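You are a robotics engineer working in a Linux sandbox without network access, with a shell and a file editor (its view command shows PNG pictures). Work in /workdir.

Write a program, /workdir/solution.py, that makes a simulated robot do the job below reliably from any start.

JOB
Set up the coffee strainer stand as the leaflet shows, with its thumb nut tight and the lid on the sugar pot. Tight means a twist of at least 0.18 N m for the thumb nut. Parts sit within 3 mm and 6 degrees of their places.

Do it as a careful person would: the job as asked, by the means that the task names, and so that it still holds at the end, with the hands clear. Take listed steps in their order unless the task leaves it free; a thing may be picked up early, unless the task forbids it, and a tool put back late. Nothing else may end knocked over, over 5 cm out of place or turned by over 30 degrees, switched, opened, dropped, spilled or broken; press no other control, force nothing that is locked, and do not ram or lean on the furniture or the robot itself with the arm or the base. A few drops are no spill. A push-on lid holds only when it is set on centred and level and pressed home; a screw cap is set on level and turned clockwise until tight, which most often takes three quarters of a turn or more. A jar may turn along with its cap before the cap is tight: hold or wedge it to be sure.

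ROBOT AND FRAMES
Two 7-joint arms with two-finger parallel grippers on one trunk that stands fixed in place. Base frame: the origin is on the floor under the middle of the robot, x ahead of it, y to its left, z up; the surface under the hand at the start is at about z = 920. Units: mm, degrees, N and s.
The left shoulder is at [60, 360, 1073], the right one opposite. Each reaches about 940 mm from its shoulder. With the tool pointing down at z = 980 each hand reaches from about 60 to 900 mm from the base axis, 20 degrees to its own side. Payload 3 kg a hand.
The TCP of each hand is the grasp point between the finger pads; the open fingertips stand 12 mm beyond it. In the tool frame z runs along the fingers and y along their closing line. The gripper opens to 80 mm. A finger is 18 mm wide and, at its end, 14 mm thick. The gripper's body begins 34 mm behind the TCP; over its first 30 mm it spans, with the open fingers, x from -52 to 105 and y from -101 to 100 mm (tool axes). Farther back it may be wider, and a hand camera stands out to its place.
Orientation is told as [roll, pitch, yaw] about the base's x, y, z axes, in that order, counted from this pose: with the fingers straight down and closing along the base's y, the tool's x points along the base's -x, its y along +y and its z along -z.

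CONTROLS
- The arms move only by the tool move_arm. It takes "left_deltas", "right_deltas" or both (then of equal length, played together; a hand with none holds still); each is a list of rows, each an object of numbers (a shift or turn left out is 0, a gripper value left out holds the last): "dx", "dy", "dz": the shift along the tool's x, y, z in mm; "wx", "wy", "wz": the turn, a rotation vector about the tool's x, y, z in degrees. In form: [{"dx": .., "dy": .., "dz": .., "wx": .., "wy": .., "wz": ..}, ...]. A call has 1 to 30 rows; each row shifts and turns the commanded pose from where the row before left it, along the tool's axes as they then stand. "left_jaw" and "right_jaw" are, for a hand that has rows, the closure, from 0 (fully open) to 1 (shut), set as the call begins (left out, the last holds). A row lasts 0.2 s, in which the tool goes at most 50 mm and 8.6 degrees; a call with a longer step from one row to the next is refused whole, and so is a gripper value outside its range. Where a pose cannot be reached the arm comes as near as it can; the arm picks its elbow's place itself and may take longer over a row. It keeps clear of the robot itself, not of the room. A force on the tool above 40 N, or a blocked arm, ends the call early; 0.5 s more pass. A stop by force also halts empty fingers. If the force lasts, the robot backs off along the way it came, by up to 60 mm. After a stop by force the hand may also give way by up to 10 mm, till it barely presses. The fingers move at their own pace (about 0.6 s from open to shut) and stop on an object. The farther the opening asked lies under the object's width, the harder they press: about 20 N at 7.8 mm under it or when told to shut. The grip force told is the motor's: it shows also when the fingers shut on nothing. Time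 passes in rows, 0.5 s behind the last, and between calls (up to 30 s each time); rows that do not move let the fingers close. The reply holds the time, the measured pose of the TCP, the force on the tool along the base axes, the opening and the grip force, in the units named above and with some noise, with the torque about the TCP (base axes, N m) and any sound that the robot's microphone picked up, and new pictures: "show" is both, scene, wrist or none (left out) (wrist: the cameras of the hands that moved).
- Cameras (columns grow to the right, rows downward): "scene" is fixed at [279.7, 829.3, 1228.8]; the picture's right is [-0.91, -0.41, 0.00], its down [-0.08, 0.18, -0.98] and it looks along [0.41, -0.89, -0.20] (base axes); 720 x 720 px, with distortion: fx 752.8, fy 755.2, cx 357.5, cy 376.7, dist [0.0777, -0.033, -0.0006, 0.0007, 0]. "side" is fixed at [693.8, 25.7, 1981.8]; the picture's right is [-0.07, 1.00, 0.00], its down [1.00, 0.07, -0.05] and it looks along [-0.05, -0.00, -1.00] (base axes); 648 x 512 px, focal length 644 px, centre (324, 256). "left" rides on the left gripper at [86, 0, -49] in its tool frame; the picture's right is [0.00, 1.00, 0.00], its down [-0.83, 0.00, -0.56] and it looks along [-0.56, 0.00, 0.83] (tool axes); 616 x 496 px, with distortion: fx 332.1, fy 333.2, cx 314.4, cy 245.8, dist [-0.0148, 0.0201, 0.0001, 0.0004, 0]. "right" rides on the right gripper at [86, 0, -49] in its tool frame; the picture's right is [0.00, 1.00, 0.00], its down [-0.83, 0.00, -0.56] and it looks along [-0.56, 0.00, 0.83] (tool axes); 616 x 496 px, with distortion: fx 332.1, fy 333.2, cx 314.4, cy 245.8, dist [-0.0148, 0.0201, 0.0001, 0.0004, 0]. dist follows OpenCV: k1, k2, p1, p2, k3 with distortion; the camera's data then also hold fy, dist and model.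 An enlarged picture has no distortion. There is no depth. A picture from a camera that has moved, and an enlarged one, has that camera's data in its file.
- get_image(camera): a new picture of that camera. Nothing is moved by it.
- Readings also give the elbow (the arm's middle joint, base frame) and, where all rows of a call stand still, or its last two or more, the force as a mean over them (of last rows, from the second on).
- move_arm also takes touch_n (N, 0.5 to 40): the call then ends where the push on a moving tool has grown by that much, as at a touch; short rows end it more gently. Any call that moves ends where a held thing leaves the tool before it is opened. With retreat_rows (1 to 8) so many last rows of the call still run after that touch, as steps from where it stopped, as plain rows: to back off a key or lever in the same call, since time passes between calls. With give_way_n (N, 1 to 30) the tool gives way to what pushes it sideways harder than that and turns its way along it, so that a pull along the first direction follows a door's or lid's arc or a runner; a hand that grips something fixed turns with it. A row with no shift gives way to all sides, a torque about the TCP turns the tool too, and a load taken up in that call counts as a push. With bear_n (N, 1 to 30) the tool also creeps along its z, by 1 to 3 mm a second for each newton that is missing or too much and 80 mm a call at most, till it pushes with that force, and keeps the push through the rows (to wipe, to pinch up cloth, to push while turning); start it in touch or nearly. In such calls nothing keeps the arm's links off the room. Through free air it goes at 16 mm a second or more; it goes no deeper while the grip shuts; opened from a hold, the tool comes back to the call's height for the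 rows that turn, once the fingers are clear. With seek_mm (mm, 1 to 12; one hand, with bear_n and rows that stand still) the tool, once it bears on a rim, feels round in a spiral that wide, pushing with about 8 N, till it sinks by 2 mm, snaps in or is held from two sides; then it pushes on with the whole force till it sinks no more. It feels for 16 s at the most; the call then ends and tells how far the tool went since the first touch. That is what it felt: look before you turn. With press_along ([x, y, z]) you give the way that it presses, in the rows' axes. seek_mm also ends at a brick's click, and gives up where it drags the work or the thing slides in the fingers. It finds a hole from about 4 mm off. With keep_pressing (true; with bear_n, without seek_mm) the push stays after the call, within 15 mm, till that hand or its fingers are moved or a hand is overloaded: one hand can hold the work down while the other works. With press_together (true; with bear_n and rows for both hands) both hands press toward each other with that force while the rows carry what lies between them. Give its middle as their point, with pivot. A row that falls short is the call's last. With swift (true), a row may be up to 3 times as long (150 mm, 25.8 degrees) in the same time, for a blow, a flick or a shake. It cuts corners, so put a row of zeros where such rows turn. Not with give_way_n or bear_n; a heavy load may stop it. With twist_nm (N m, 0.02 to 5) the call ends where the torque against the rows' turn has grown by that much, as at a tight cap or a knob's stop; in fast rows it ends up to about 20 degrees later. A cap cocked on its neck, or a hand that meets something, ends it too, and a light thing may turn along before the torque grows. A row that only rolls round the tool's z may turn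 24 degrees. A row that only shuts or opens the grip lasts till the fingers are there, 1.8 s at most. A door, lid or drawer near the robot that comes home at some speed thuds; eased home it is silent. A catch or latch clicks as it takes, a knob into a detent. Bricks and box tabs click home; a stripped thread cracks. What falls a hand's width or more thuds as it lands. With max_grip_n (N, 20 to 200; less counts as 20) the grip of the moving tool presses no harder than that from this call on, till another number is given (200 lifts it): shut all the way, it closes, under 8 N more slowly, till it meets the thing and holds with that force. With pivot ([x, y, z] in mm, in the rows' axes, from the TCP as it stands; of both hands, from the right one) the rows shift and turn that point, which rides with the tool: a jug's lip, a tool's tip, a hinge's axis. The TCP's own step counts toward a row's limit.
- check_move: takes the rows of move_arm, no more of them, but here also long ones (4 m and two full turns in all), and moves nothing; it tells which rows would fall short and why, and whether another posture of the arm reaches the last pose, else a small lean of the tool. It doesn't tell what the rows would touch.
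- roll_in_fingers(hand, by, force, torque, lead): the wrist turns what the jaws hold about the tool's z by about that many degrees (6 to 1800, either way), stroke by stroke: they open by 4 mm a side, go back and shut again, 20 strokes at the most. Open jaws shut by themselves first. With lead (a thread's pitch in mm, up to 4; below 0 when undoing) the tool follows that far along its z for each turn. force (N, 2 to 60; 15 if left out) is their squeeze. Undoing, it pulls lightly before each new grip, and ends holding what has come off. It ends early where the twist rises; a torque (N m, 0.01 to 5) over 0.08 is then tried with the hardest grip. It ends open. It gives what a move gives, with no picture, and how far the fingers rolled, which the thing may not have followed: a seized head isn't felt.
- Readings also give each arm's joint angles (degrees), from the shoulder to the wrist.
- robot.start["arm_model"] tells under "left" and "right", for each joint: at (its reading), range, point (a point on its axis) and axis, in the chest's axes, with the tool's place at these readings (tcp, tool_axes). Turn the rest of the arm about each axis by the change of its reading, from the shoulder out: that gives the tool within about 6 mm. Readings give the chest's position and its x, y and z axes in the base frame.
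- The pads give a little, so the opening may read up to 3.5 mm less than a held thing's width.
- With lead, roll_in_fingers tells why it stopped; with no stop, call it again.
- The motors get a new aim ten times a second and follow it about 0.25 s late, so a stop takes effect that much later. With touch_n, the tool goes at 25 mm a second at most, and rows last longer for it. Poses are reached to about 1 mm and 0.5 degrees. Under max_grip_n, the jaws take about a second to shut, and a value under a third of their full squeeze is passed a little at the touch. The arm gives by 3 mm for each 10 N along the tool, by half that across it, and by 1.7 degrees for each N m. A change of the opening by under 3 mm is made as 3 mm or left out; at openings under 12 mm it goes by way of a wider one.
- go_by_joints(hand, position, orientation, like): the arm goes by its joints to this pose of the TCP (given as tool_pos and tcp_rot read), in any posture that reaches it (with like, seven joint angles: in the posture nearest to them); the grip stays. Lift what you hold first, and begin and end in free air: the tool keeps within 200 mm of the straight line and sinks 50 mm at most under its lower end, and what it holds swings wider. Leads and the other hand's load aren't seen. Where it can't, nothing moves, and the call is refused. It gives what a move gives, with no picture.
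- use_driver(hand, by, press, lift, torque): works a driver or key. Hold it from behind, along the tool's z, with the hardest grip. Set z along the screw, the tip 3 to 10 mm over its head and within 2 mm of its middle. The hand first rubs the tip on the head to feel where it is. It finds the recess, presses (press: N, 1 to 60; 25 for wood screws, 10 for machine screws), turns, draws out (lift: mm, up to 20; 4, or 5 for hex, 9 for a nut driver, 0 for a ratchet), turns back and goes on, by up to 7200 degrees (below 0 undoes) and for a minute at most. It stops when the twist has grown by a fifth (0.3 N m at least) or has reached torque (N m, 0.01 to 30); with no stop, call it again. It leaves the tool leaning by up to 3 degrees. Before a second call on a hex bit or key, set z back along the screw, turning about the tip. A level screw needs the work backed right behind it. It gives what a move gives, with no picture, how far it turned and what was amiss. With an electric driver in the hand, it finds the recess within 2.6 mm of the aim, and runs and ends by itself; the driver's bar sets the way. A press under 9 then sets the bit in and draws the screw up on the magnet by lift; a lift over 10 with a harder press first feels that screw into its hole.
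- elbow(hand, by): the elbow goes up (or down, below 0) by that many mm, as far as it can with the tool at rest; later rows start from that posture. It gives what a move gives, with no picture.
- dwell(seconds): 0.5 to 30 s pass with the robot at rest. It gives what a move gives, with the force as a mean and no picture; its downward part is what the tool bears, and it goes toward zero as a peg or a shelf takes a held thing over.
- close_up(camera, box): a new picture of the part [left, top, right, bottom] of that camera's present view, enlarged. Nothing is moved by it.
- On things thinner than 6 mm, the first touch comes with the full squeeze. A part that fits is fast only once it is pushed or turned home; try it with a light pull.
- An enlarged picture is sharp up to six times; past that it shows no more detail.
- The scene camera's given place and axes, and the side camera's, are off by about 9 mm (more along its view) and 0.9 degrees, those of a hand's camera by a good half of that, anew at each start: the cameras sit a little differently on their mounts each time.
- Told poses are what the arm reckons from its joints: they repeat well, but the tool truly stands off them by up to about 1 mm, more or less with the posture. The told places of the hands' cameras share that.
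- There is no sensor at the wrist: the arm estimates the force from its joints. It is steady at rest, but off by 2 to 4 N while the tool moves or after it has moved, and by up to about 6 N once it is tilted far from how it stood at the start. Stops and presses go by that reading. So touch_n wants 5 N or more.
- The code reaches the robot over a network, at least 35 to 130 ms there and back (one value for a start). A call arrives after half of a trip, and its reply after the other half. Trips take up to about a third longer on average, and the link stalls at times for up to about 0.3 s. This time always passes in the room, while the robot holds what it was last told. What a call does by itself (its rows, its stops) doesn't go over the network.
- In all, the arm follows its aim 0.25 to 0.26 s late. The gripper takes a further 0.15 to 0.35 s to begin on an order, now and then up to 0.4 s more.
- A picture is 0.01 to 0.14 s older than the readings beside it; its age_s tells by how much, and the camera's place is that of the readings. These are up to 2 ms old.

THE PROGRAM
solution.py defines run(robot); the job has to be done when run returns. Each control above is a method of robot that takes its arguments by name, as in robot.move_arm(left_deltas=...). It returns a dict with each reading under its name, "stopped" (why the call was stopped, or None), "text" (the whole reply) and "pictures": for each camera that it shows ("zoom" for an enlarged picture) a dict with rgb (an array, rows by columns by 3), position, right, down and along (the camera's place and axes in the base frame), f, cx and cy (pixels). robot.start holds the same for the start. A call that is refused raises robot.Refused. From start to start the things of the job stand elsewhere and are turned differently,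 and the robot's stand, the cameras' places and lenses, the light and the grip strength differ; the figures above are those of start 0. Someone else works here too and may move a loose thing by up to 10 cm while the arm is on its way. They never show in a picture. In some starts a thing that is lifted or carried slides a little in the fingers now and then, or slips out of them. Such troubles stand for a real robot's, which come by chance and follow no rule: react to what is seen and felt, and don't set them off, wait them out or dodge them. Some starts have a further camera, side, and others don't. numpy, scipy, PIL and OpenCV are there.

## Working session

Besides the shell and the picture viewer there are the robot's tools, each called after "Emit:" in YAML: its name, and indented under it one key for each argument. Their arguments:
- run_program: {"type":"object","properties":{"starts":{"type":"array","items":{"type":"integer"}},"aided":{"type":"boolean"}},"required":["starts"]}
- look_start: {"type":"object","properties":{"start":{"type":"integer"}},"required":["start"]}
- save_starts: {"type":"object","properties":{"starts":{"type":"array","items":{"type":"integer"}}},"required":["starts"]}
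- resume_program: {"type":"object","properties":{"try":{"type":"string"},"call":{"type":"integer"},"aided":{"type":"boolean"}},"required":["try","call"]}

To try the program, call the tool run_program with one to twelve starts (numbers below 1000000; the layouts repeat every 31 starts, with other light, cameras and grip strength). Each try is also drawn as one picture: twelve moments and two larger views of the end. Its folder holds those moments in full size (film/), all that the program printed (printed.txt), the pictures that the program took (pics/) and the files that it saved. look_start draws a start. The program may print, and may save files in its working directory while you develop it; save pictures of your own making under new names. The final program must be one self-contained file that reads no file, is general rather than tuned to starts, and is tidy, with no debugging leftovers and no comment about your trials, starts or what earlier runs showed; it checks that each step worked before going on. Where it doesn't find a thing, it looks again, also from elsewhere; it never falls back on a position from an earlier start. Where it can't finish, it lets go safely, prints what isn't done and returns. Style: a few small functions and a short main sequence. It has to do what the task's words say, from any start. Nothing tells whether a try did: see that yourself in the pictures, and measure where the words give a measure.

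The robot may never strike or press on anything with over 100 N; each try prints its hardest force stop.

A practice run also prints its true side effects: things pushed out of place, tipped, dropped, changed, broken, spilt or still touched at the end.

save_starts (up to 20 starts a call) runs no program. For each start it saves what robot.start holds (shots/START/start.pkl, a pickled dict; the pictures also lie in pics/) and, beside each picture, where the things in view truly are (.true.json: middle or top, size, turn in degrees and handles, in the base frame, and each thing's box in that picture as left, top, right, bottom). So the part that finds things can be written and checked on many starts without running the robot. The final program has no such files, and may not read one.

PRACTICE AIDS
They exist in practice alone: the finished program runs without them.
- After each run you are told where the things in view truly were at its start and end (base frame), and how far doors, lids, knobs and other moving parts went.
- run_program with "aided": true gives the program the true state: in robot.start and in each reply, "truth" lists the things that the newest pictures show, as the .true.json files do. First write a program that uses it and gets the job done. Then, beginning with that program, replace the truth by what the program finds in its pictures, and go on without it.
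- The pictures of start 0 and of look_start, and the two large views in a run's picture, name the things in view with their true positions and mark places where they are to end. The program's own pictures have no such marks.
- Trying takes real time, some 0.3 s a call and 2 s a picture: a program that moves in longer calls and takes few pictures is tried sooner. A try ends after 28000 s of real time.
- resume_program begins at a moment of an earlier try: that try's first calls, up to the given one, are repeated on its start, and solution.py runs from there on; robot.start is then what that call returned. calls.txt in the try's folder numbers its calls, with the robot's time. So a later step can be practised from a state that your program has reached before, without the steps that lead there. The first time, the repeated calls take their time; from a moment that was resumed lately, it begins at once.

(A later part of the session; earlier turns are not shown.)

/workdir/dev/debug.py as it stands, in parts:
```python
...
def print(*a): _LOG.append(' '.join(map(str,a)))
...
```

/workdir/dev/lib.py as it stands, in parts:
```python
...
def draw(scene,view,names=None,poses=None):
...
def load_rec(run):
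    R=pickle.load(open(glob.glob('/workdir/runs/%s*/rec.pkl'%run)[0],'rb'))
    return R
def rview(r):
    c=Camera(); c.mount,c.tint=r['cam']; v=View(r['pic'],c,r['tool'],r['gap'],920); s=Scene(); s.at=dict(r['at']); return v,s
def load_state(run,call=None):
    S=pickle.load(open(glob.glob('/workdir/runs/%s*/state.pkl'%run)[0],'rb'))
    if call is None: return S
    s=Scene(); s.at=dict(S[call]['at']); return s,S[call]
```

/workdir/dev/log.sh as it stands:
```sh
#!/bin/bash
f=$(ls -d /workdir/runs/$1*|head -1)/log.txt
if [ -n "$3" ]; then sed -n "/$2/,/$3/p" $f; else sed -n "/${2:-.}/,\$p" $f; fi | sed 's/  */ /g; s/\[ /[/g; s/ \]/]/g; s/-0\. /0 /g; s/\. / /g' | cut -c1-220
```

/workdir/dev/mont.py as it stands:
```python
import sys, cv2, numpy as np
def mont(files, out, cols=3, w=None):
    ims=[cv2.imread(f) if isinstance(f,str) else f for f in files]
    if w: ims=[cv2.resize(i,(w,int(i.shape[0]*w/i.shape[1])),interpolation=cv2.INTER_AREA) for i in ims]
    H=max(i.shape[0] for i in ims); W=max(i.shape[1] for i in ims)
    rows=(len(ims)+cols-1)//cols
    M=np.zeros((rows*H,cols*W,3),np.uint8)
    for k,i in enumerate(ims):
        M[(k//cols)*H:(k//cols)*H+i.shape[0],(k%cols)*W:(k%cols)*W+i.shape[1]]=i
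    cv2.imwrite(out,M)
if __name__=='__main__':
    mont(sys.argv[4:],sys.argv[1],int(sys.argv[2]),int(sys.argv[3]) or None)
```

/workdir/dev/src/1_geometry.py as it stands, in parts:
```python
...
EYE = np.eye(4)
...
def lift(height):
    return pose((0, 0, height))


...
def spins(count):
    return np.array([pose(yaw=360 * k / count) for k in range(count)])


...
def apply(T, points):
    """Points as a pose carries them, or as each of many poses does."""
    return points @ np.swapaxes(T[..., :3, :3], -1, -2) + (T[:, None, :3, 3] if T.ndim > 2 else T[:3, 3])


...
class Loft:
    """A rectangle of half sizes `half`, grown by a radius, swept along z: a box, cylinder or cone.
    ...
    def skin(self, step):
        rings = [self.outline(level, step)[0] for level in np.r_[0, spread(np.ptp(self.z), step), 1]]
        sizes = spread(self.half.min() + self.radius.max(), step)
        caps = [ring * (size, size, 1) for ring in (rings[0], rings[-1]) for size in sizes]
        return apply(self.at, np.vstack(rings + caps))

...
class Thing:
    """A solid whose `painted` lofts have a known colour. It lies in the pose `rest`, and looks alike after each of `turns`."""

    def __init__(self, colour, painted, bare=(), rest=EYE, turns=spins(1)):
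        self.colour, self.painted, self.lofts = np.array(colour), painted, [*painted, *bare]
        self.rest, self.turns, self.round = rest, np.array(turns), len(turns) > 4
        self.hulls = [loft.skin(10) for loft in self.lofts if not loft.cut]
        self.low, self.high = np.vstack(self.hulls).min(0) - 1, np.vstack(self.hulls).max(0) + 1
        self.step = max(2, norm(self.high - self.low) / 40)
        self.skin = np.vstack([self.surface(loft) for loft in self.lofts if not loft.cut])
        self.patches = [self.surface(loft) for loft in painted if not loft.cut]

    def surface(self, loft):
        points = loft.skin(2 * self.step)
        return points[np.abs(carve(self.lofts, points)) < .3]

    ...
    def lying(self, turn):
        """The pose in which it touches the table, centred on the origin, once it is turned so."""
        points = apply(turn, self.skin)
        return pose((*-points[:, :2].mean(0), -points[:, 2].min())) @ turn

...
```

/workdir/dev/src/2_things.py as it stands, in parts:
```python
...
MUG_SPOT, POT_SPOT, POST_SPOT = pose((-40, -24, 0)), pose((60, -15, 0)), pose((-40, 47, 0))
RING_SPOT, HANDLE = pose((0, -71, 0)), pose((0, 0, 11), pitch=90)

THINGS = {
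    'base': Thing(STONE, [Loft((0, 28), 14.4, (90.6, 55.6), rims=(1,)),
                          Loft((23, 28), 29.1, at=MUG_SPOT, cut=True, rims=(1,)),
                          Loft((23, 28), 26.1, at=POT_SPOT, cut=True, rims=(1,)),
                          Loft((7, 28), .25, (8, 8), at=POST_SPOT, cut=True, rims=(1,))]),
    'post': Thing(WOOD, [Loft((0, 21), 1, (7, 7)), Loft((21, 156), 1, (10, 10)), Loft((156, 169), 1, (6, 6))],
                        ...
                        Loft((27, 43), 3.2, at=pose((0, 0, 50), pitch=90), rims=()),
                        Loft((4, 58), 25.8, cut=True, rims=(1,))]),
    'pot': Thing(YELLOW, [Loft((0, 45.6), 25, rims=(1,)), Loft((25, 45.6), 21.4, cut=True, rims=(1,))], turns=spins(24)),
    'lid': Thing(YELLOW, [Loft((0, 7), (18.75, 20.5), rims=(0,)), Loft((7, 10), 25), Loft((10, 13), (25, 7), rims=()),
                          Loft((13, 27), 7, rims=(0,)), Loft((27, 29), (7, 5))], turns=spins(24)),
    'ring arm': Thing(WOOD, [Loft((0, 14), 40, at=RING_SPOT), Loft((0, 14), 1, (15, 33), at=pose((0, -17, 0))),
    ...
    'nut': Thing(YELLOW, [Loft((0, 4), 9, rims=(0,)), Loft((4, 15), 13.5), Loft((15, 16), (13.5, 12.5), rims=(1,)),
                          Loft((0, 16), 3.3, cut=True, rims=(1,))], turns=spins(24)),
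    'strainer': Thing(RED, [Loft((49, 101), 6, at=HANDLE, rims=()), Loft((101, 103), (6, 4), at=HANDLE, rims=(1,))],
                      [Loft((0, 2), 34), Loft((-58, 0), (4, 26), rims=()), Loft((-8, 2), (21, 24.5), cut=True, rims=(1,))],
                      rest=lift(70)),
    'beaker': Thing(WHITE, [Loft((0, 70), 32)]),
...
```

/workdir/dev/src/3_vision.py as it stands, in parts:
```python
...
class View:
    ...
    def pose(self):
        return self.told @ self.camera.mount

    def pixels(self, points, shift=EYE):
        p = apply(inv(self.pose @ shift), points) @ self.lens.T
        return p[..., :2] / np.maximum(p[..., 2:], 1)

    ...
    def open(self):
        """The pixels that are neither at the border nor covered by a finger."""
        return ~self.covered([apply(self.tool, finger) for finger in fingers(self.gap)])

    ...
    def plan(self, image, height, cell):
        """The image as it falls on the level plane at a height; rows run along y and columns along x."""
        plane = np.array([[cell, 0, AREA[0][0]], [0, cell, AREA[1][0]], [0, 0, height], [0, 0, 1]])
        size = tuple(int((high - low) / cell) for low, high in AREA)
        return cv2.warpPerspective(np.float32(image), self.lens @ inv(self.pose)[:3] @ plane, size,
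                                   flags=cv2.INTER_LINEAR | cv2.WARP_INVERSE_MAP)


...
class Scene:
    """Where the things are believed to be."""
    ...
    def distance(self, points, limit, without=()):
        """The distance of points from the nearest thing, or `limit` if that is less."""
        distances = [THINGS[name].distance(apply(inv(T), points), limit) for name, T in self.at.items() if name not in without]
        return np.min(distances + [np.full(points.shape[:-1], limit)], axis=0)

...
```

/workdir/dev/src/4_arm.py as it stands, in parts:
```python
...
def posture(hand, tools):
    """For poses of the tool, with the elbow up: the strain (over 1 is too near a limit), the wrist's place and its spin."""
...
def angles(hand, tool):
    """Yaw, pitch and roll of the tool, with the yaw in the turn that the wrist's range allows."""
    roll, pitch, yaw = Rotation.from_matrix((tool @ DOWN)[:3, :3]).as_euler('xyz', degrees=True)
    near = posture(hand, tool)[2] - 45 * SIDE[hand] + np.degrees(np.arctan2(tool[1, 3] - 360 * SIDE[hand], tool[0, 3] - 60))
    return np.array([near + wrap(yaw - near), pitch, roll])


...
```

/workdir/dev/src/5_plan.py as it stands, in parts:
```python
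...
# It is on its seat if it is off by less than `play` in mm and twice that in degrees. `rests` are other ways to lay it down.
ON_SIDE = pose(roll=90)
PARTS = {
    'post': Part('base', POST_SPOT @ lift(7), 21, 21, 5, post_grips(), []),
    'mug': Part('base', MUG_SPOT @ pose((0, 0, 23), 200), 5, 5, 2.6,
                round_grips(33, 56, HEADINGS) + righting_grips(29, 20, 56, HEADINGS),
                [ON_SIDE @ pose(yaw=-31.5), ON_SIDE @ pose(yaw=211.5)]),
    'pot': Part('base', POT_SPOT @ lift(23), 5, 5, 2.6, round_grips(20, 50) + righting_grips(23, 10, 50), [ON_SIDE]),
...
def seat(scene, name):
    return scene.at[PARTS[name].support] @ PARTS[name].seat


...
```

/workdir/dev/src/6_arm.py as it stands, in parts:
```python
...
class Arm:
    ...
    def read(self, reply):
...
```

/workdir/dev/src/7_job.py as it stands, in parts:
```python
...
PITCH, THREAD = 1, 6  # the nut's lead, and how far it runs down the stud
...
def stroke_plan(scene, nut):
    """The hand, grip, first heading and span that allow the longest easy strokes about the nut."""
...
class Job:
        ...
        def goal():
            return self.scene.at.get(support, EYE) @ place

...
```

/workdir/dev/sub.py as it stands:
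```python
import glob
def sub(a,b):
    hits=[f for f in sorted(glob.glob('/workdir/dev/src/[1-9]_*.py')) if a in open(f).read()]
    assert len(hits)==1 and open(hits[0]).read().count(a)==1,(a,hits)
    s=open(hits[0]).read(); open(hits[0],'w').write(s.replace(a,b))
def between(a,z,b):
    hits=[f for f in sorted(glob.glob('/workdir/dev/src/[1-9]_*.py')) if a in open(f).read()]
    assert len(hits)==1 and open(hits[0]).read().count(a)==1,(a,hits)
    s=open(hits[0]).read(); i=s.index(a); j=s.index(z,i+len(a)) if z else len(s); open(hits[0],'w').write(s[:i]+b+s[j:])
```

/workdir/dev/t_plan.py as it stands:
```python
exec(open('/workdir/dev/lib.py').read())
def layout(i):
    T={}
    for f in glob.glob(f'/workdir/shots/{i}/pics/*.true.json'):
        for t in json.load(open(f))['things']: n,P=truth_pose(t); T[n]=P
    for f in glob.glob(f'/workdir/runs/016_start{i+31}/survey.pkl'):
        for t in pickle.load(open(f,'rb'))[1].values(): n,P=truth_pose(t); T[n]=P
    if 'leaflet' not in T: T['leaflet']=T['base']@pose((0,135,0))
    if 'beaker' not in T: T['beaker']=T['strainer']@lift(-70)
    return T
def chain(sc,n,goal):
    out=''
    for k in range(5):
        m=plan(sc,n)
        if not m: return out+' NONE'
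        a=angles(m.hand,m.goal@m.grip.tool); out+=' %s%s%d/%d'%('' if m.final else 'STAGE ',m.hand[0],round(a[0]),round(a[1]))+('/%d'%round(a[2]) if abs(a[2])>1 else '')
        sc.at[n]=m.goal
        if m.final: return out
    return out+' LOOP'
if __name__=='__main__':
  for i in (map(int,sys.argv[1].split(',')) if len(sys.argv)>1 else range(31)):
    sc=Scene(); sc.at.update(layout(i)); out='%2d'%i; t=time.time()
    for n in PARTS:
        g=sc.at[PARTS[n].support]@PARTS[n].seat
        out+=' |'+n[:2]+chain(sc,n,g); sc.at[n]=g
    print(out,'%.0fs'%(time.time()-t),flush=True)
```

```bash
cd /workdir; dev/log.sh 037_start57 'settle mug \[32' 'call 248' | cut -c1-170 | head -70
```

```text
 settle mug [32, 33, 34, 35] True [597.1 271 948.9] err [0.4 -0.1 2.4] tilt 91 90
 v38* base [0.97] at [718.2 13 920.5] moved [0.1 0.3 -0.1 0 0 -0.] err [0.2 0 0.5] tilt 0 0
 v38* post [0.86] at [764.4 54 926.9] moved [0.1 -0.2 -0.5 0 0 0.1] err [0.3 0.3 -0.1] tilt 0 0
 inspect {'post': [0.3, 0.3]} 1
[249 s, call 111] do mug
[249 s, call 111] carry ('mug', 'left', None, 3.16, [-59.0, 1.0, -8.0], [-90.0, 0.0, 1.0], [634.0, 322.0, 948.0])
 v39 mug [0.7, 0.7, 0.71] at [597 271.1 948.8] moved [-0.1 0.1 -0.1 0 0 0.1] err [0.4 0.1 2.4] tilt 91 90
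 v40 mug [0.71, 0.75, 0.75] at [597.3 271 948.8] moved [0.3 -0.1 -0.1 0 0 0.] err [0.7 0 2.3] tilt 91 90
 v41 mug [0.8] at [597.4 271 948.6] moved [0.1 0 -0.2 0 0 -0.] err [0.8 0 2.1] tilt 91 90
 v42 mug [0.85] at [597.4 271.1 948.2] moved [0 0.1 -0.3 0 0 -0.1] err [0.7 0.1 1.8] tilt 91 90
 aim 4 [-0.2 0.1 -0.4] q [25.3, 14.9, -15.7, 116.8, 10.9, 56.0, -55.3]
 v43 mug [0.78] at [598.2 271.6 975.3] moved [0.5 0.6 -0.3 -1.3 -0.9 0.4] err [0.8 0.5 1.8] tilt 89 90
[290 s, call 128] put 
 v44 mug [0.67, 0.67, 0.71] at [633.6 321.6 974.5] moved [0.2 0 0.2 0 0 -0.] err [0.2 0.6 1.7] tilt 90 91
 v45 mug [0.63, 0.63, 0.68] at [634 322.5 956.3] moved [-0.9 0 -1.4 -1.3 -1.3 0.8] err [-0.1 0.3 1.] tilt 89 91
 aim 4 [0.4 0.1 0.4] q [21.5, 13.2, -14.7, 119.2, 0.8, 48.4, -84.4]
 call 137 STOP ['stopped in row 8 (left hand): touch'] [633.8, 292.7, 957.3] [-1.0, -0.3, 2.5] 54.4
 v46 mug [0.72, 0.78] at [634.6 321.9 954.] moved [0.3 -0.2 0.7 1.6 0 -0.6] err [-0.2 0.2 1.6] tilt 91 92
 v47 mug [0.67, 0.62, 0.67] at [634.6 322.1 958.3] moved [0.1 0 0.2 -0.2 0 -0.1] err [0.3 0.1 1.4] tilt 90 91
 aim 3 [-0.1 0 0.3] q [20.9, 13.2, -14.4, 119.3, 2.2, 48.3, -84.8]
 call 145 STOP ['stopped in row 8 (left hand): touch'] [633.9, 292.9, 956.7] [1.0, -0.3, 0.8] 54.4
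 v48 mug [0.71, 0.71, 0.71] at [634.2 322.1 953.] moved [-0.2 0 0.1 0 0 -0.] err [-0.2 0.1 1.4] tilt 90 91
 v49 mug [0.71, 0.67, 0.62] at [634.8 322.4 957.5] moved [0.3 0 -0.1 0 0 -0.] err [0.4 0.4 0.7] tilt 90 91
 aim 4 [0.3 -0.5 -0.1] q [20.6, 13.1, -14.1, 119.4, 2.7, 48.1, -85.2]
 call 154 STOP ['stopped in row 8 (left hand): touch'] [633.9, 292.8, 957.0] [-0.8, 0.1, 2.9] 54.4
 v50 mug [0.7, 0.7, 0.75] at [634.2 321.9 953.] moved [-0.3 0 -0.1 0.2 0 -0.1] err [-0.3 -0.1 1.3] tilt 90 90
 v51 mug [0.71, 0.71, 0.81] at [633.7 320.4 956.9] moved [-0.3 -1.5 -0.7 -1.6 -0.2 0.8] err [-0.3 -1.8 0.9] tilt 88 90
 aim 3 [0.3 -0.1 -0.1] q [20.9, 13.2, -14.2, 119.1, 0.8, 48.5, -84.3]
 call 162 STOP ['stopped in row 8 (left hand): touch'] [634.3, 294.2, 956.9] [-0.2, 0.6, 1.1] 54.4
 v52 mug [0.78] at [634.6 322.1 952.9] moved [0.1 0.1 0.2 0.7 0 -0.2] err [0.2 -1.9 1.1] tilt 90 92
 v53 mug [0.81] at [634 322.3 958.] moved [-0.4 -0.1 -0.2 -0.5 0 0.] err [-0.4 -1.7 1.3] tilt 90 92
 aim 3 [0.2 0.1 -0.1] q [20.6, 13.2, -14.0, 119.2, 0.9, 48.4, -84.5]
 call 170 STOP ['stopped in row 8 (left hand): touch'] [634.5, 294.5, 956.8] [-0.1, 0.1, 1.9] 54.4
 v54 mug [0.79] at [634.7 322.4 953.1] moved [0.3 0.1 0.5 0.4 0 -0.1] err [0.2 -1.6 1.3] tilt 90 91
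 !! [327 s, call 172] the mug does not go in
Trouble: the mug does not go in.
[327 s, call 172] do recover
 call 175 STOP ['stopped in row 15 (left hand): touch'] [613.5, 247.4, 951.1] [-0.5, -1.1, 2.8] 54.2
 settle mug [59, 60, 61, 62] True [597.9 272.3 948.5] err [11.2 6.7 16.8] tilt 91 90
 v65* base [0.98] at [718.4 12.9 920.6] moved [0.2 -0.2 0.1 0 0 -0.] err [0.4 -0.1 0.6] tilt 0 0
 v65* post [0.83] at [765.1 54.2 927.1] moved [0.4 0.4 -0.5 0.1 -0.1 1.1] err [0.8 0.3 0.1] tilt 0 0
 inspect {'post': [0.7, 0.9]} 1
[423 s, call 205] do mug
[423 s, call 205] carry ('mug', 'left', None, 1.56, [-45.0, 44.0, 21.0], [-60.0, -45.0, 0.0], [630.0, 300.0, 920.0])
 v66 mug [0.6, 0.61, 0.61] at [598 272.4 948.5] moved [0.1 0.1 0 0 0 0.3] err [11.4 6.9 16.8] tilt 91 90
 v67 mug [0.76] at [598.1 272.6 948.5] moved [0.1 0.2 -0.1 0 0 0.] err [11.5 7.1 16.8] tilt 91 90
 v68 mug [0.5, 0.5, 0.51] at [598 272.5 948.4] moved [-0.2 -0.1 -0.1 0 0 -0.1] err [11.3 7 16.7] tilt 91 90
 v69 mug [0.45, 0.52, 0.53] at [597.8 274.2 948.4] moved [-0.1 1.7 0 0 0 0.] err [11.2 7.7 16.7] tilt 91 90
 !! [454 s, call 215] the mug has shifted
Trouble: the mug has shifted.
[454 s, call 215] do recover
 v76* base [0.97] at [718.4 12.9 920.6] moved [-0.1 0.1 0.1 0 0 0.] err [0.4 -0.1 0.6] tilt 0 0
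 v76* post [0.87] at [764.6 53.9 927.] moved [-0.4 -0.4 -0.6 -0.1 0.1 -0.7] err [0.4 0.1 -0.] tilt 0 0
 inspect {'post': [0.4, 0.2]} 1
[503 s, call 237] do mug
[503 s, call 237] carry ('mug', 'right', None, 2.01, [-45.0, 44.0, 21.0], [90.0, -45.0, 0.0], [570.0, 240.0, 920.0])
 v77 mug [0.62, 0.62, 0.62] at [597.6 271.3 948.4] moved [-0.3 -2.9 0 0 0 0.6] err [14.2 5.9 16.7] tilt 91 90
 v78 mug [0.76] at [597.2 271 948.4] moved [-0.4 -0.3 -0.1 0 0 0.1] err [13.8 5.7 16.7] tilt 91 90
 v79 mug [0.56, 0.56, 0.52] at [597.2 270.9 948.4] moved [0 -0.1 0 0 0 -0.1] err [13.8 5.6 16.7] tilt 91 90
 v80 mug [0.31, 0.63, 0.61] at [597.9 275.1 948.5] moved [0.7 4.2 0.2 0 0 -0.9] err [13.2 5.5 16.8] tilt 91 90
 !! [538 s, call 248] the mug has shifted
```

```bash
cd /workdir; dev/log.sh 037_start54 'do straighten' | cut -c1-190 | head -50; grep -c "carry ('ring arm'" runs/037*/log.txt
```

```text
[1051 s, call 529] do straighten
 v118 ring arm [0.72, 0.81] at [758.8 60.3 1082.] moved [-0.5 0.2 -0.9 0 0 0.1] err [-1.2 -0.6 -1.] tilt 1 2
 v119 ring arm [0.88] at [758.9 59.9 1081.8] moved [0.1 -0.4 -0.2 0 0 0.1] err [-1.1 -1.1 -1.2] tilt 1 2
 v120 ring arm [0.74, 0.69, 0.68] at [758.7 60 1081.8] moved [-0.2 0.1 0 0 0 -0.] err [-1.3 -1 -1.2] tilt 1 2
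 v121 ring arm [0.78] at [757.7 59.7 1081.7] moved [-0.9 -0.3 -0.1 0 0 0.1] err [-2.2 -1.4 -1.3] tilt 1 2
 aim 0 [0.1 -0.2 0.2] q [46.0, 26.0, -24.6, 89.1, -3.0, 44.1, -147.4]
 aim 4 [0.4 -0.5 -0.3] q [45.2, 27.2, -24.2, 86.7, -2.2, 46.5, -147.4]
 v124* base [0.88] at [719.8 15.6 920.] moved [0.1 -0.2 0 0 0 -0.] err [-1.2 -1.4 -0.] tilt 0 0
 v124* post [0.93] at [762.5 60.3 927.] moved [0 -0.4 0.1 0 0 -0.1] err [-0.7 -0.6 0.] tilt 0 0
 v124* mug [0.64, 0.63, 0.62] at [693.1 51.8 943.1] moved [-0.1 0 0.2 0 -0.1 -0.4] err [-0.4 -1.9 0.] tilt 1 0
 v124* lid [0.74, 0.74, 0.73] at [710.9 -44.9 981.8] moved [0.1 0.1 0.2 0 0.1 -0.] err [-1.1 -0.8 0.3] tilt 0 0
 v124* ring arm [0.69, 0.69, 0.71] at [762.5 60.1 1081.9] moved [1.6 0.1 0.1 -0.2 0.1 -0.5] err [-0.3 -0.7 -0.9] tilt 0 0
 v124* nut [0.68, 0.68, 0.67] at [762 60.3 1096.5] moved [-0.3 -0.1 -0.1 -0.2 0.1 0.] err [0.1 -0.7 -0.5] tilt 1 0
 v124* strainer [0.8] at [691.9 53.5 1095.8] moved [-0.1 0.4 -1.2 -0.2 0 -0.1] err [-0.4 -0.8 -0.6] tilt 0 0
 inspect {'post': [0.2, 1.9], 'mug': [1.8, 1.3], 'pot': [0.6, 0.2], 'lid': [1.2, 0.2], 'ring arm': [0.7, 2.2], 'nut': [0.5, 1.3], 'strainer': [0.6, 0.5]} 7
The stand is set up.
runs/037_start54/log.txt:1
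runs/037_start56/log.txt:1
runs/037_start57/log.txt:1
runs/037_start58/log.txt:1
runs/037_start60/log.txt:1
runs/037_start61/log.txt:2
runs/037_start62/log.txt:1
runs/037_start63/log.txt:1
```

```bash
cd /workdir; dev/log.sh 037_start54 'do strainer' 'do straighten' | cut -c1-190 | head -60 | tail -48; cat dev/show.py
```

```text
[889 s, call 456] do strainer
[889 s, call 456] carry ('strainer', 'right', 'ring arm', 1.28, [-35.0, 30.0, 35.0], [-64.0, 30.0, 35.0], [690.0, 53.0, 1098.0])
 v92 strainer [0.85] at [703.2 -190.2 990.1] moved [0.2 -0.7 -0.1 0 0 0.2] err [1.4 -2.1 -0.4] tilt 0 0
 v93 strainer [0.93] at [703.4 -190.2 990.] moved [0.2 -0.1 -0.1 0 0 0.] err [1.6 -2.2 -0.5] tilt 0 0
 v94 strainer [0.94] at [703.3 -190 990.] moved [0 0.2 0 0 0 0.] err [1.6 -1.9 -0.5] tilt 0 0
 v95 strainer [0.94] at [703.3 -190.1 989.8] moved [0 -0.1 -0.1 0 0 0.1] err [1.6 -2 -0.7] tilt 0 0
 aim 4 [-0.1 -0.2 0.3] q [7.4, 30.1, -9.6, 91.5, 53.7, 71.1, 19.0]
 v96 strainer [0.97] at [703.9 -189.5 1069.6] moved [-0.1 0.1 -0.6 -0.2 -0.1 -0.1] err [1.2 -1.5 -0.7] tilt 0 0
[911 s, call 474] put 
 v97 strainer [0.99] at [691.3 54.1 1177.9] moved [0.8 0.1 -0.1 -0.2 -0.1 -0.3] err [1.2 -2.2 -0.5] tilt 0 1
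 v97 ring arm [0.84] at [763.6 62.5 1083.5] moved [3.2 0.5 0 0 0 -0.] err [1 -0.2 0.5] tilt 0 0
 v98 strainer [0.97] at [692.4 53.1 1110.1] moved [0 0.2 0.2 0.2 0 0.1] err [0.6 -1.1 -0.5] tilt 0 0
 v98 ring arm [0.71, 0.72, 0.84] at [764.1 60 1082.4] moved [0.5 -2.4 -1 0 0.1 -2.1] err [1.3 -1 -0.5] tilt 0 0
 aim 4 [0.1 -0.4 0.3] q [27.8, 15.4, -0.9, 102.8, 48.5, 31.3, 66.6]
 v99 strainer [0.99] at [692.7 54 1096.5] moved [0.1 0.1 -0.3 -0.2 0 -0.1] err [0.8 -1.3 -0.1] tilt 0 1
 v102* base [0.86] at [719.8 15.6 920.5] moved [1.3 -0.8 -0.1 0 0 -0.7] err [-1.2 -1.4 0.5] tilt 0 0
 v102* post [0.89] at [762.5 60.4 927.6] moved [0.4 -0.1 0.2 0.1 -1.3 0.8] err [-0.6 -0.8 0.6] tilt 1 2
 v102* mug [0.61, 0.61, 0.59] at [693 51.7 943.4] moved [0 -0.1 0 -0.1 0.2 -0.1] err [-0.6 -2 0.3] tilt 1 0
 v102* lid [0.72, 0.71, 0.72] at [710.9 -44.9 982.2] moved [0 0 0.1 0.1 0 0.] err [-1.1 -0.8 0.7] tilt 0 0
 !! [944 s, call 494] the ring arm is not where it should be
 v102* ring arm [0.38, 0.39, 0.38] at [765.9 58.6 1082.3] moved [0 0 0 0 0 0.] err [6.1 -1.8 0.4] tilt 0 2
Trouble: the ring arm is not where it should be.
[944 s, call 494] do recover
 settle ring arm [107, 108, 109, 110] True [759.1 59.9 1083.2] err [-0.9 -1 0.1] tilt 1 2
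 settle strainer [111, 112, 113, 114] True [687.9 54.5 1095.] err [-0.8 -0.8 -0.6] tilt 0 2
 v117* base [0.9] at [719.7 15.8 920.] moved [-0.1 0.2 -0.4 0 0 -0.2] err [-1.2 -1.2 0.] tilt 0 0
 v117* post [0.95] at [762.9 60.2 926.8] moved [0.2 -0.2 -0.1 -0.2 -0.2 -0.2] err [-0.5 -0.6 -0.2] tilt 1 2
 v117* mug [0.66, 0.64, 0.63] at [693.1 52 942.9] moved [0 0 -0.1 0.1 0 -0.] err [-0.5 -1.7 -0.2] tilt 1 0
 v117* lid [0.73, 0.73, 0.73] at [710.7 -44.8 981.9] moved [0.1 -0.2 0.2 0.1 0 -0.] err [-1.3 -0.7 0.4] tilt 0 0
 v117* ring arm [0.72, 0.71, 0.71] at [759.3 60.1 1082.4] moved [0.2 0.2 -0.8 -0.4 0.2 -0.] err [-0.7 -0.7 -0.6] tilt 1 2
 v117* nut [0.62, 0.62, 0.64] at [758.8 60 1096.6] moved [-3.6 -0.7 -0.3 0 -0.4 0.] err [-0.3 -1 -0.4] tilt 0 2
 v117* strainer [0.84] at [688.3 54.4 1094.4] moved [0.4 -0.1 -0.7 -0.1 -0.7 -0.] err [-0.2 -1 -1.1] tilt 1 2
 inspect {'post': [0.7, 1.6], 'mug': [1.8, 1.0], 'pot': [0.6, 0.2], 'lid': [1.3, 0.2], 'ring arm': [0.6, 2.0], 'nut': [0.7, 1.1], 'strainer': [0.1, 0.4]} 7
[1051 s, call 529] do straighten
exec(open('/workdir/dev/lib.py').read())
# usage: show.py RUN name halfwidth_mm k1 k2 ...
R=load_rec(sys.argv[1]); n=sys.argv[2]; hw=float(sys.argv[3]); ims=[]
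for k in map(int,sys.argv[4:]):
    v,s=rview(R[k])
    for f in R[k]['fits']: s.at[f[0]]=f[2]
    t=R[k]['truth'].get(n); mid=apply(s.at[n],(THINGS[n].low+THINGS[n].high)/2) if n in s.at else np.array(t['centre'])
    im=draw(s,v,[n]) if n in s.at else draw(Scene(),v); c=(v.pixels(mid)*2).astype(int)
    w=min(490,int(2*hw*v.lens[0,0]/norm(mid-v.pose[:3,3]))); c=c.clip(0,1200)
    im=cv2.copyMakeBorder(im,800,800,800,800,0)[c[1]+800-w:c[1]+800+w,c[0]+800-w:c[0]+800+w]; ims.append(cv2.resize(im,(330,330),interpolation=cv2.INTER_AREA))
ims+=[ims[0]*0]*(-len(ims)%4 if len(ims)>4 else 0)
cv2.imwrite('/workdir/dev/m.png',np.vstack([np.hstack(ims[i:i+4]) for i in range(0,len(ims),4)]))
```

```bash
cd /workdir; cat > /tmp/a.py <<'E'
exec(open('/workdir/dev/lib.py').read())
sc,st=load_state('037_start58',244)
nut = pose((*(sc.at['nut'] + seat(sc, 'nut'))[:2, 3] / 2, seat(sc, 'nut')[2, 3] - THREAD))
h,g,lo,sp=stroke_plan(sc,nut); print(h,lo,sp,nut[:3,3])
for hd in range(lo,lo+sp+1,30):
    T=nut@pose(yaw=hd)@g.tool
    print(hd,[ (round(float(posture(h,X)[0]),2), round(float(norm(posture(h,X)[1]-(60,360,1073))))) for X in (T,T@lift(-81))],angles(h,T).round())
E
python3 /tmp/a.py; grep -n -A3 'call 246' runs/037_start58/log.txt | head -3; sed -n '244,248p' runs/037_start58/calls.txt | cut -c1-250; grep -h "out of reach" runs/03[0-7]*/log.txt | grep -v 'stretched' | cut -c1-200 | head; grep -c stretched runs/03[07]*/log.txt
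```

```text
left 165 180 [ 741.65   61.33 1096.19]
165 [(0.92, 701), (1.28, 733)] [-195.    0.    0.]
195 [(0.92, 701), (1.28, 733)] [-165.    0.    0.]
225 [(0.92, 701), (1.28, 733)] [-135.    0.    0.]
255 [(0.92, 701), (1.28, 733)] [-105.    0.    0.]
285 [(0.92, 701), (1.28, 733)] [-75.   0.   0.]
315 [(0.92, 701), (1.28, 733)] [-45.   0.   0.]
345 [(0.92, 701), (1.28, 733)] [-15.   0.   0.]
126:    call 246 STOP ['left hand out of reach, approached as far as the arm can: row 13 (row 13: the arm is stretched; short by 20.0 mm and 1.0 degrees)'] [731.8, 78.8, 1191.6] [1.0, 0.1, 0.7] 79.6
127:  !! [449 s, call 246] the left arm was stopped on its way
128-Trouble: the left arm was stopped on its way.
244 437.0 s get_image
245 445.6 s move_arm
246 449.4 s move_arm
247 453.1 s move_arm
248 453.9 s move_arm
    call 175 STOP ['left hand out of reach, approached as far as the arm can: row 8 (row 8: joint 1 at its end (1 is at the shoulder); short by 6.0 mm and 2.0 degrees)'] [613.9, -25.3, 1165.3] [-1.8, 
    call 193 STOP ['left hand out of reach, approached as far as the arm can: row 8 (row 8: joint 1 at its end (1 is at the shoulder); short by 6.0 mm and 2.0 degrees)'] [615.2, -25.2, 1165.0] [-1.1, 
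    call 211 STOP ['left hand out of reach, approached as far as the arm can: row 8 (row 8: joint 1 at its end (1 is at the shoulder); short by 6.0 mm and 3.0 degrees)'] [613.8, -25.9, 1164.4] [-1.7, 
    call 229 STOP ['left hand out of reach, approached as far as the arm can: row 8 (row 8: joint 1 at its end (1 is at the shoulder); short by 5.0 mm and 2.0 degrees)'] [613.7, -25.4, 1165.0] [-1.3, 
    call 247 STOP ['left hand out of reach, approached as far as the arm can: row 8 (row 8: joint 1 at its end (1 is at the shoulder); short by 6.0 mm and 3.0 degrees)'] [614.7, -24.8, 1164.6] [-0.5, 
    call 266 STOP ['left hand out of reach, approached as far as the arm can: row 8 (row 8: joint 1 at its end (1 is at the shoulder); short by 6.0 mm and 3.0 degrees)'] [614.5, -25.2, 1164.1] [-0.7, 
    call 284 STOP ['left hand out of reach, approached as far as the arm can: row 8 (row 8: joint 1 at its end (1 is at the shoulder); short by 6.0 mm and 3.0 degrees)'] [614.7, -24.8, 1164.2] [-0.7, 
    call 302 STOP ['left hand out of reach, approached as far as the arm can: row 8 (row 8: joint 1 at its end (1 is at the shoulder); short by 6.0 mm and 2.0 degrees)'] [613.4, -25.1, 1164.9] [-1.0, 
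    call 321 STOP ['left hand out of reach, approached as far as the arm can: row 8 (row 8: joint 1 at its end (1 is at the shoulder); short by 5.0 mm and 2.0 degrees)'] [613.1, -25.7, 1164.0] [-1.9, 
    call 339 STOP ['left hand out of reach, approached as far as the arm can: row 8 (row 8: joint 1 at its end (1 is at the shoulder); short by 6.0 mm and 3.0 degrees)'] [613.8, -25.3, 1164.5] [-1.8, 
runs/030_start44/log.txt:0
runs/030_start45/log.txt:0
runs/030_start46/log.txt:0
runs/030_start48/log.txt:0
runs/030_start49/log.txt:0
runs/030_start50/log.txt:0
runs/030_start51/log.txt:2
runs/030_start59/log.txt:0
runs/037_start54/log.txt:0
runs/037_start56/log.txt:0
runs/037_start57/log.txt:0
runs/037_start58/log.txt:12
runs/037_start60/log.txt:2
runs/037_start61/log.txt:0
runs/037_start62/log.txt:0
runs/037_start63/log.txt:0
```

```bash
cd /workdir; rm -f dev/m.png; cat > /tmp/a.py <<'E'
exec(open('/workdir/dev/lib.py').read())
R=load_rec('037_start57'); ims=[]
for ks,kk in (((32,33,34,35),39),((59,60,61,62),66)):
  T=R[kk]['at']['mug']
  for k in ks:
    v,s=rview(R[k]); s.at['mug']=T
    im=draw(s,v,['mug']); mid=apply(T,np.array([11,0,29.])); c=(v.pixels(mid)*2).astype(int); w=int(2*70*v.lens[0,0]/norm(mid-v.pose[:3,3]))
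    im=cv2.copyMakeBorder(im,800,800,800,800,0)[c[1]+800-w:c[1]+800+w,c[0]+800-w:c[0]+800+w]; ims.append(cv2.resize(im,(280,280),interpolation=cv2.INTER_AREA))
  print(T[:3,0],R[k]['truth']['mug'])
cv2.imwrite('/workdir/dev/m.png',np.vstack([np.hstack(ims[i:i+4]) for i in range(0,len(ims),4)]))
E
python3 /tmp/a.py
```

```text
[-0.8  -0.48 -0.37] {'name': 'enamel mug', 'centre': [603.0, 241.0, 942.0], 'size': [79.0, 56.0, 58.0], 'yaw': -148.0, 'tilt': 90, 'foot_top_z': [897.0, 987.0]}
[0.23 0.12 0.97] {'name': 'enamel mug', 'centre': [604.0, 242.0, 942.0], 'size': [79.0, 56.0, 58.0], 'yaw': -149.0, 'tilt': 90, 'foot_top_z': [897.0, 987.0]}
```

View /workdir/dev/m.png

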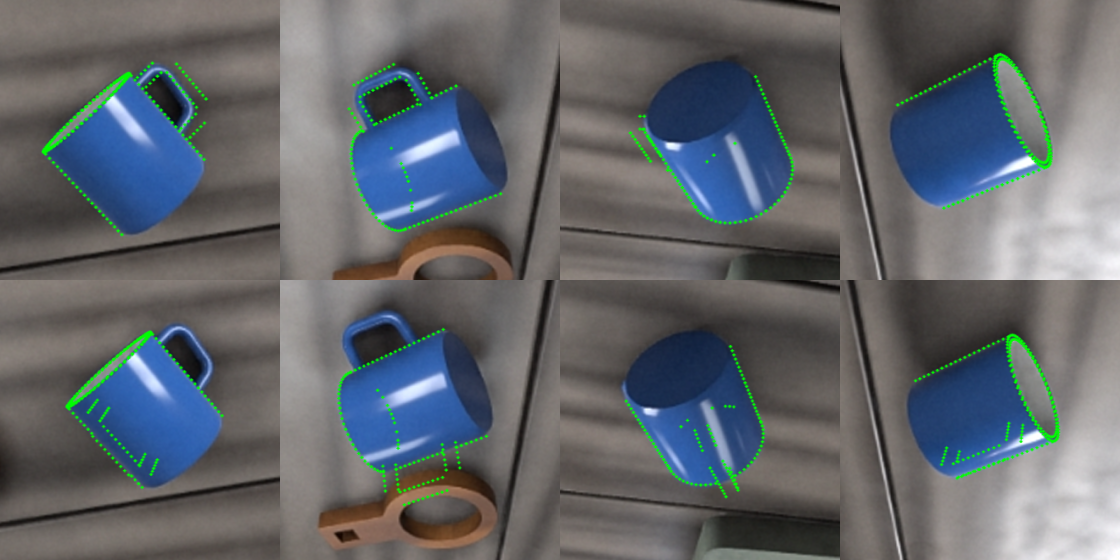

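```bash
cd /workdir; cat > /tmp/a.py <<'E'
exec(open('/workdir/dev/lib.py').read())
for run in ('031_start52','031_start53'):
    S=load_state(run); 
    for c in sorted(S):
        at=S[c]['at']
        if 'strainer' in at and abs(at['strainer'][2,2])<.8:
            T=at['strainer']; print(run,c,T[:3,3],Rotation.from_matrix(T[:3,:3]).as_euler('xyz',degrees=True),'beaker',at['beaker'][:3,3],'base',at['base'][:3,3]); break
th=THINGS['strainer']; H=ConvexHull(th.skin)
for com in ((15,0,-5),(25,0,0),(35,0,3)):
  out=[]
  for s,e in zip(H.simplices,H.equations):
    P=th.skin[s]; c=np.array(com,float); p=c-(e[:3]@c+e[3])*e[:3]; w=np.linalg.lstsq(np.vstack([P.T,np.ones(3)]),np.r_[p,1],rcond=None)[0]
    if w.min()>-.02: u=-e[:3]; out.append((round(np.degrees(np.arctan2(u[1],u[2]))),round(-np.degrees(np.arcsin(u[0]))),round(-(e[:3]@c+e[3]),1)))
  print(com,sorted(set(out)))
E
python3 /tmp/a.py; grep -h -e DROPPED -e 'settle strainer' runs/03[1-5]_start5[2-5]/log.txt | cut -c1-150 | uniq | head -20
```

```text
031_start52 860 [ 678.34 -117.33  952.71] [-57.7   19.87 -53.32] beaker [ 691.53 -180.5   920.  ] base [695.76  46.63 919.33]
031_start53 635 [ 789.4  -172.58  952.7 ] [-62.29  18.18 -78.3 ] beaker [ 692.73 -227.7   920.  ] base [713.06  51.91 920.14]
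(15, 0, -5) [(-180, -10, np.float64(15.3)), (-61, 17, np.float64(23.5)), (0, -63, np.float64(41.1)), (0, 33, np.float64(38.3)), (61, 17, np.float64(23.5))]
(25, 0, 0) [(-180, -90, np.float64(58.8)), (-180, -10, np.float64(12.1)), (-61, 17, np.float64(22.9)), (0, -63, np.float64(52.3)), (0, 33, np.float64(37.0)), (61, 17, np.float64(22.9))]
(35, 0, 3) [(-180, -10, np.float64(10.9)), (-90, 16, np.float64(24.0)), (-61, 17, np.float64(21.3)), (0, -63, np.float64(62.5)), (0, 33, np.float64(34.1)), (61, 17, np.float64(21.3)), (90, 16, np.float64(24.0))]
  !! [1620 s, call 762] DROPPED strainer at 0.44 [ 683. -118. 1176.]
Trouble: DROPPED strainer at 0.44 [ 683. -118. 1176.].
  settle strainer [94, 95, 96, 97] False [680.0, -150.0, 931.0]
  settle strainer [98, 99, 100, 101] False [680.0, -150.0, 931.0]
  settle strainer [105, 106, 107, 108] False [680.0, -150.0, 931.0]
  settle strainer [112, 113, 114, 115] False [680.0, -150.0, 931.0]
  settle strainer [123, 124, 125, 126] True [ 678.3 -117.3  952.7] err [ 1.6 -0.7 -0.3] tilt 60 63
  settle strainer [148, 149, 150, 151] True [ 679.1 -116.9  949.9] err [ 2.  -2.1  0. ] tilt 64 63
  !! [1194 s, call 603] DROPPED strainer at 0.47 [ 686. -135. 1178.]
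Trouble: DROPPED strainer at 0.47 [ 686. -135. 1178.].
  settle strainer [138, 139, 140, 141] True [ 789.4 -172.6  952.7] err [-1.3 -0.4  1.9] tilt 64 63
```

```bash
cd /workdir; cp -r dev/src dev/src_v2; cat > /tmp/e.py <<'E'
from sub import *
# things: other ways to lie
sub('''    """A solid whose `painted` lofts have a known colour. It lies in the pose `rest`, and looks alike after each of `turns`."""

    def __init__(self, colour, painted, bare=(), rest=EYE, turns=spins(1)):''','''    """A solid whose `painted` lofts have a known colour, and which looks alike after each of `turns`.

    It is laid out in the pose `rest`; `falls` are the other turns in which it comes to lie on the table.
    """

    def __init__(self, colour, painted, bare=(), rest=EYE, turns=spins(1), falls=()):''')
sub('''        self.patches = [self.surface(loft) for loft in painted if not loft.cut]
''','''        self.patches = [self.surface(loft) for loft in painted if not loft.cut]
        self.falls = [self.lying(turn) for turn in falls]
''')
sub('''RING_SPOT, HANDLE = pose((0, -71, 0)), pose((0, 0, 11), pitch=90)
''','''RING_SPOT, HANDLE = pose((0, -71, 0)), pose((0, 0, 11), pitch=90)
ON_SIDE, ON_HEAD = pose(roll=90), pose(roll=180)
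''')
sub('''                        Loft((4, 58), 25.8, cut=True, rims=(1,))]),''','''                        Loft((4, 58), 25.8, cut=True, rims=(1,))],
                 falls=[ON_SIDE @ pose(yaw=-31.5), ON_SIDE @ pose(yaw=211.5), ON_HEAD]),''')
sub('''Loft((25, 45.6), 21.4, cut=True, rims=(1,))], turns=spins(24)),''','''Loft((25, 45.6), 21.4, cut=True, rims=(1,))],
                 turns=spins(24), falls=[ON_SIDE, ON_HEAD]),''')
sub('''Loft((27, 29), (7, 5))], turns=spins(24)),''','''Loft((27, 29), (7, 5))], turns=spins(24), falls=[pose(roll=136.6)]),''')
sub('''Loft((0, 16), 3.3, cut=True, rims=(1,))], turns=spins(24)),''','''Loft((0, 16), 3.3, cut=True, rims=(1,))], turns=spins(24), falls=[ON_SIDE, ON_HEAD]),''')
sub('''                      rest=lift(70)),''','''                      rest=lift(70), falls=[pose(pitch=17.5, roll=61), pose(pitch=17.5, roll=-61), pose(pitch=-10, roll=180)]),''')
sub('''ON_SIDE = pose(roll=90)
PARTS''','PARTS')
E
PYTHONPATH=dev python3 /tmp/e.py
cat > dev/t_fall.py <<'E'
exec(open('/workdir/dev/t_plan.py').read().split("if __name__")[0])
def fall(n,T):
    th=THINGS[n]
    if n=='strainer' and T[2,2]>.99: return T
    rests=[th.rest]*(n!='strainer')+th.falls
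    up=T[2,:3]
    if th.round:
        t=np.degrees(np.arccos(up[2].clip(-1,1))); ts=[np.degrees(np.arccos(r[2,2].clip(-1,1))) for r in rests]
        k=0 if t<(60 if n in('nut','lid') else 45) else np.argmin([abs(t-x) for x in ts])
        if abs(t-ts[k])<1: return T
        return pose((*T[:2,3],920),np.degrees(np.arctan2(T[1,2],T[0,2]))+90)@rests[k]
    return T
def chain2(sc,n):
    out=''
    for k in range(6):
        m=plan(sc,n)
        if not m: return out+' NONE'
        out+=' %s%s'%(m.hand[0],'' if m.final else '>%d'%np.degrees(np.arccos(m.goal[2,2].clip(-1,1))))
        sc.at[n]=m.goal if m.final else fall(n,m.goal)
        if m.final: return out
    return out+' LOOP'
def case(n,seed):
    rng=np.random.default_rng(seed); sc=Scene(); sc.at.update(layout(seed%31)); th=THINGS[n]
    for p in PARTS:
        if p==n: break
        sc.at[p]=seat(sc,p)
    a,b=sc.at[n][:2,3],seat(sc,n)[:2,3]; rests=[th.rest]*(n!='strainer')+th.falls
    k=seed%len(rests)
    while True:
        xy=a+(b-a)*rng.random()+rng.normal(size=2)*45
        T=pose((*xy,920),rng.uniform(0,360))@rests[k]
        if sc.distance(apply(T,th.skin),5,[n]).min()>1 and min(th.distance(apply(inv(T)@sc.at[o],THINGS[o].skin),5).min() for o in sc.at if o!=n)>1: break
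    sc.at[n]=T; return sc,k,sc.distance(apply(T,th.skin),99,[n]).min()
if __name__=='__main__':
  for n in sys.argv[1].split(','):
    bad=[]; t=time.time(); N=range(*map(int,sys.argv[2].split(':'))); outs=[]
    for seed in N:
        sc,k,d=case(n,seed); o=chain2(sc,n); outs.append('%d/k%d/d%d:%s'%(seed,k,d,o))
        if 'NONE' in o or 'LOOP' in o: bad.append(outs[-1])
    print(n,'bad %d/%d'%(len(bad),len(N)),'%.1f s each'%((time.time()-t)/len(N)),'; '.join(outs if len(sys.argv)>3 else bad),flush=True)
E
(python3 dev/t_fall.py 'post,mug,pot' 0:20 & python3 dev/t_fall.py 'lid,ring arm,nut,strainer' 0:20; wait) 2>&1 | cut -c1-700
```

```text
post bad 2/20 1.2 s each 4/k0/d9: NONE; 9/k0/d13: NONE
lid bad 8/20 7.1 s each 5/k1/d22: NONE; 7/k1/d19: NONE; 9/k1/d3: NONE; 11/k1/d8: NONE; 13/k1/d74: NONE; 15/k1/d50: NONE; 17/k1/d6: NONE; 19/k1/d13: NONE
ring arm bad 2/20 1.0 s each 0/k0/d13: NONE; 17/k0/d36: NONE
mug bad 0/20 12.5 s each 
nut bad 14/20 11.2 s each 1/k1/d25: NONE; 2/k2/d91: NONE; 4/k1/d9: NONE; 5/k2/d99: NONE; 6/k0/d22: NONE; 7/k1/d99: NONE; 8/k2/d90: NONE; 10/k1/d38: NONE; 11/k2/d41: NONE; 13/k1/d48: NONE; 14/k2/d99: NONE; 16/k1/d21: NONE; 17/k2/d60: NONE; 19/k1/d99: NONE
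strainer bad 13/20 0.5 s each 0/k0/d1: NONE; 1/k1/d1: NONE; 2/k2/d3: NONE; 4/k1/d3: NONE; 5/k2/d8: NONE; 8/k2/d4: NONE; 10/k1/d11: NONE; 11/k2/d7: NONE; 14/k2/d26: NONE; 15/k0/d5: NONE; 17/k2/d42: NONE; 18/k0/d3: NONE; 19/k1/d6: NONE
pot bad 2/20 8.5 s each 5/k2/d20: NONE; 14/k2/d13: NONE
```

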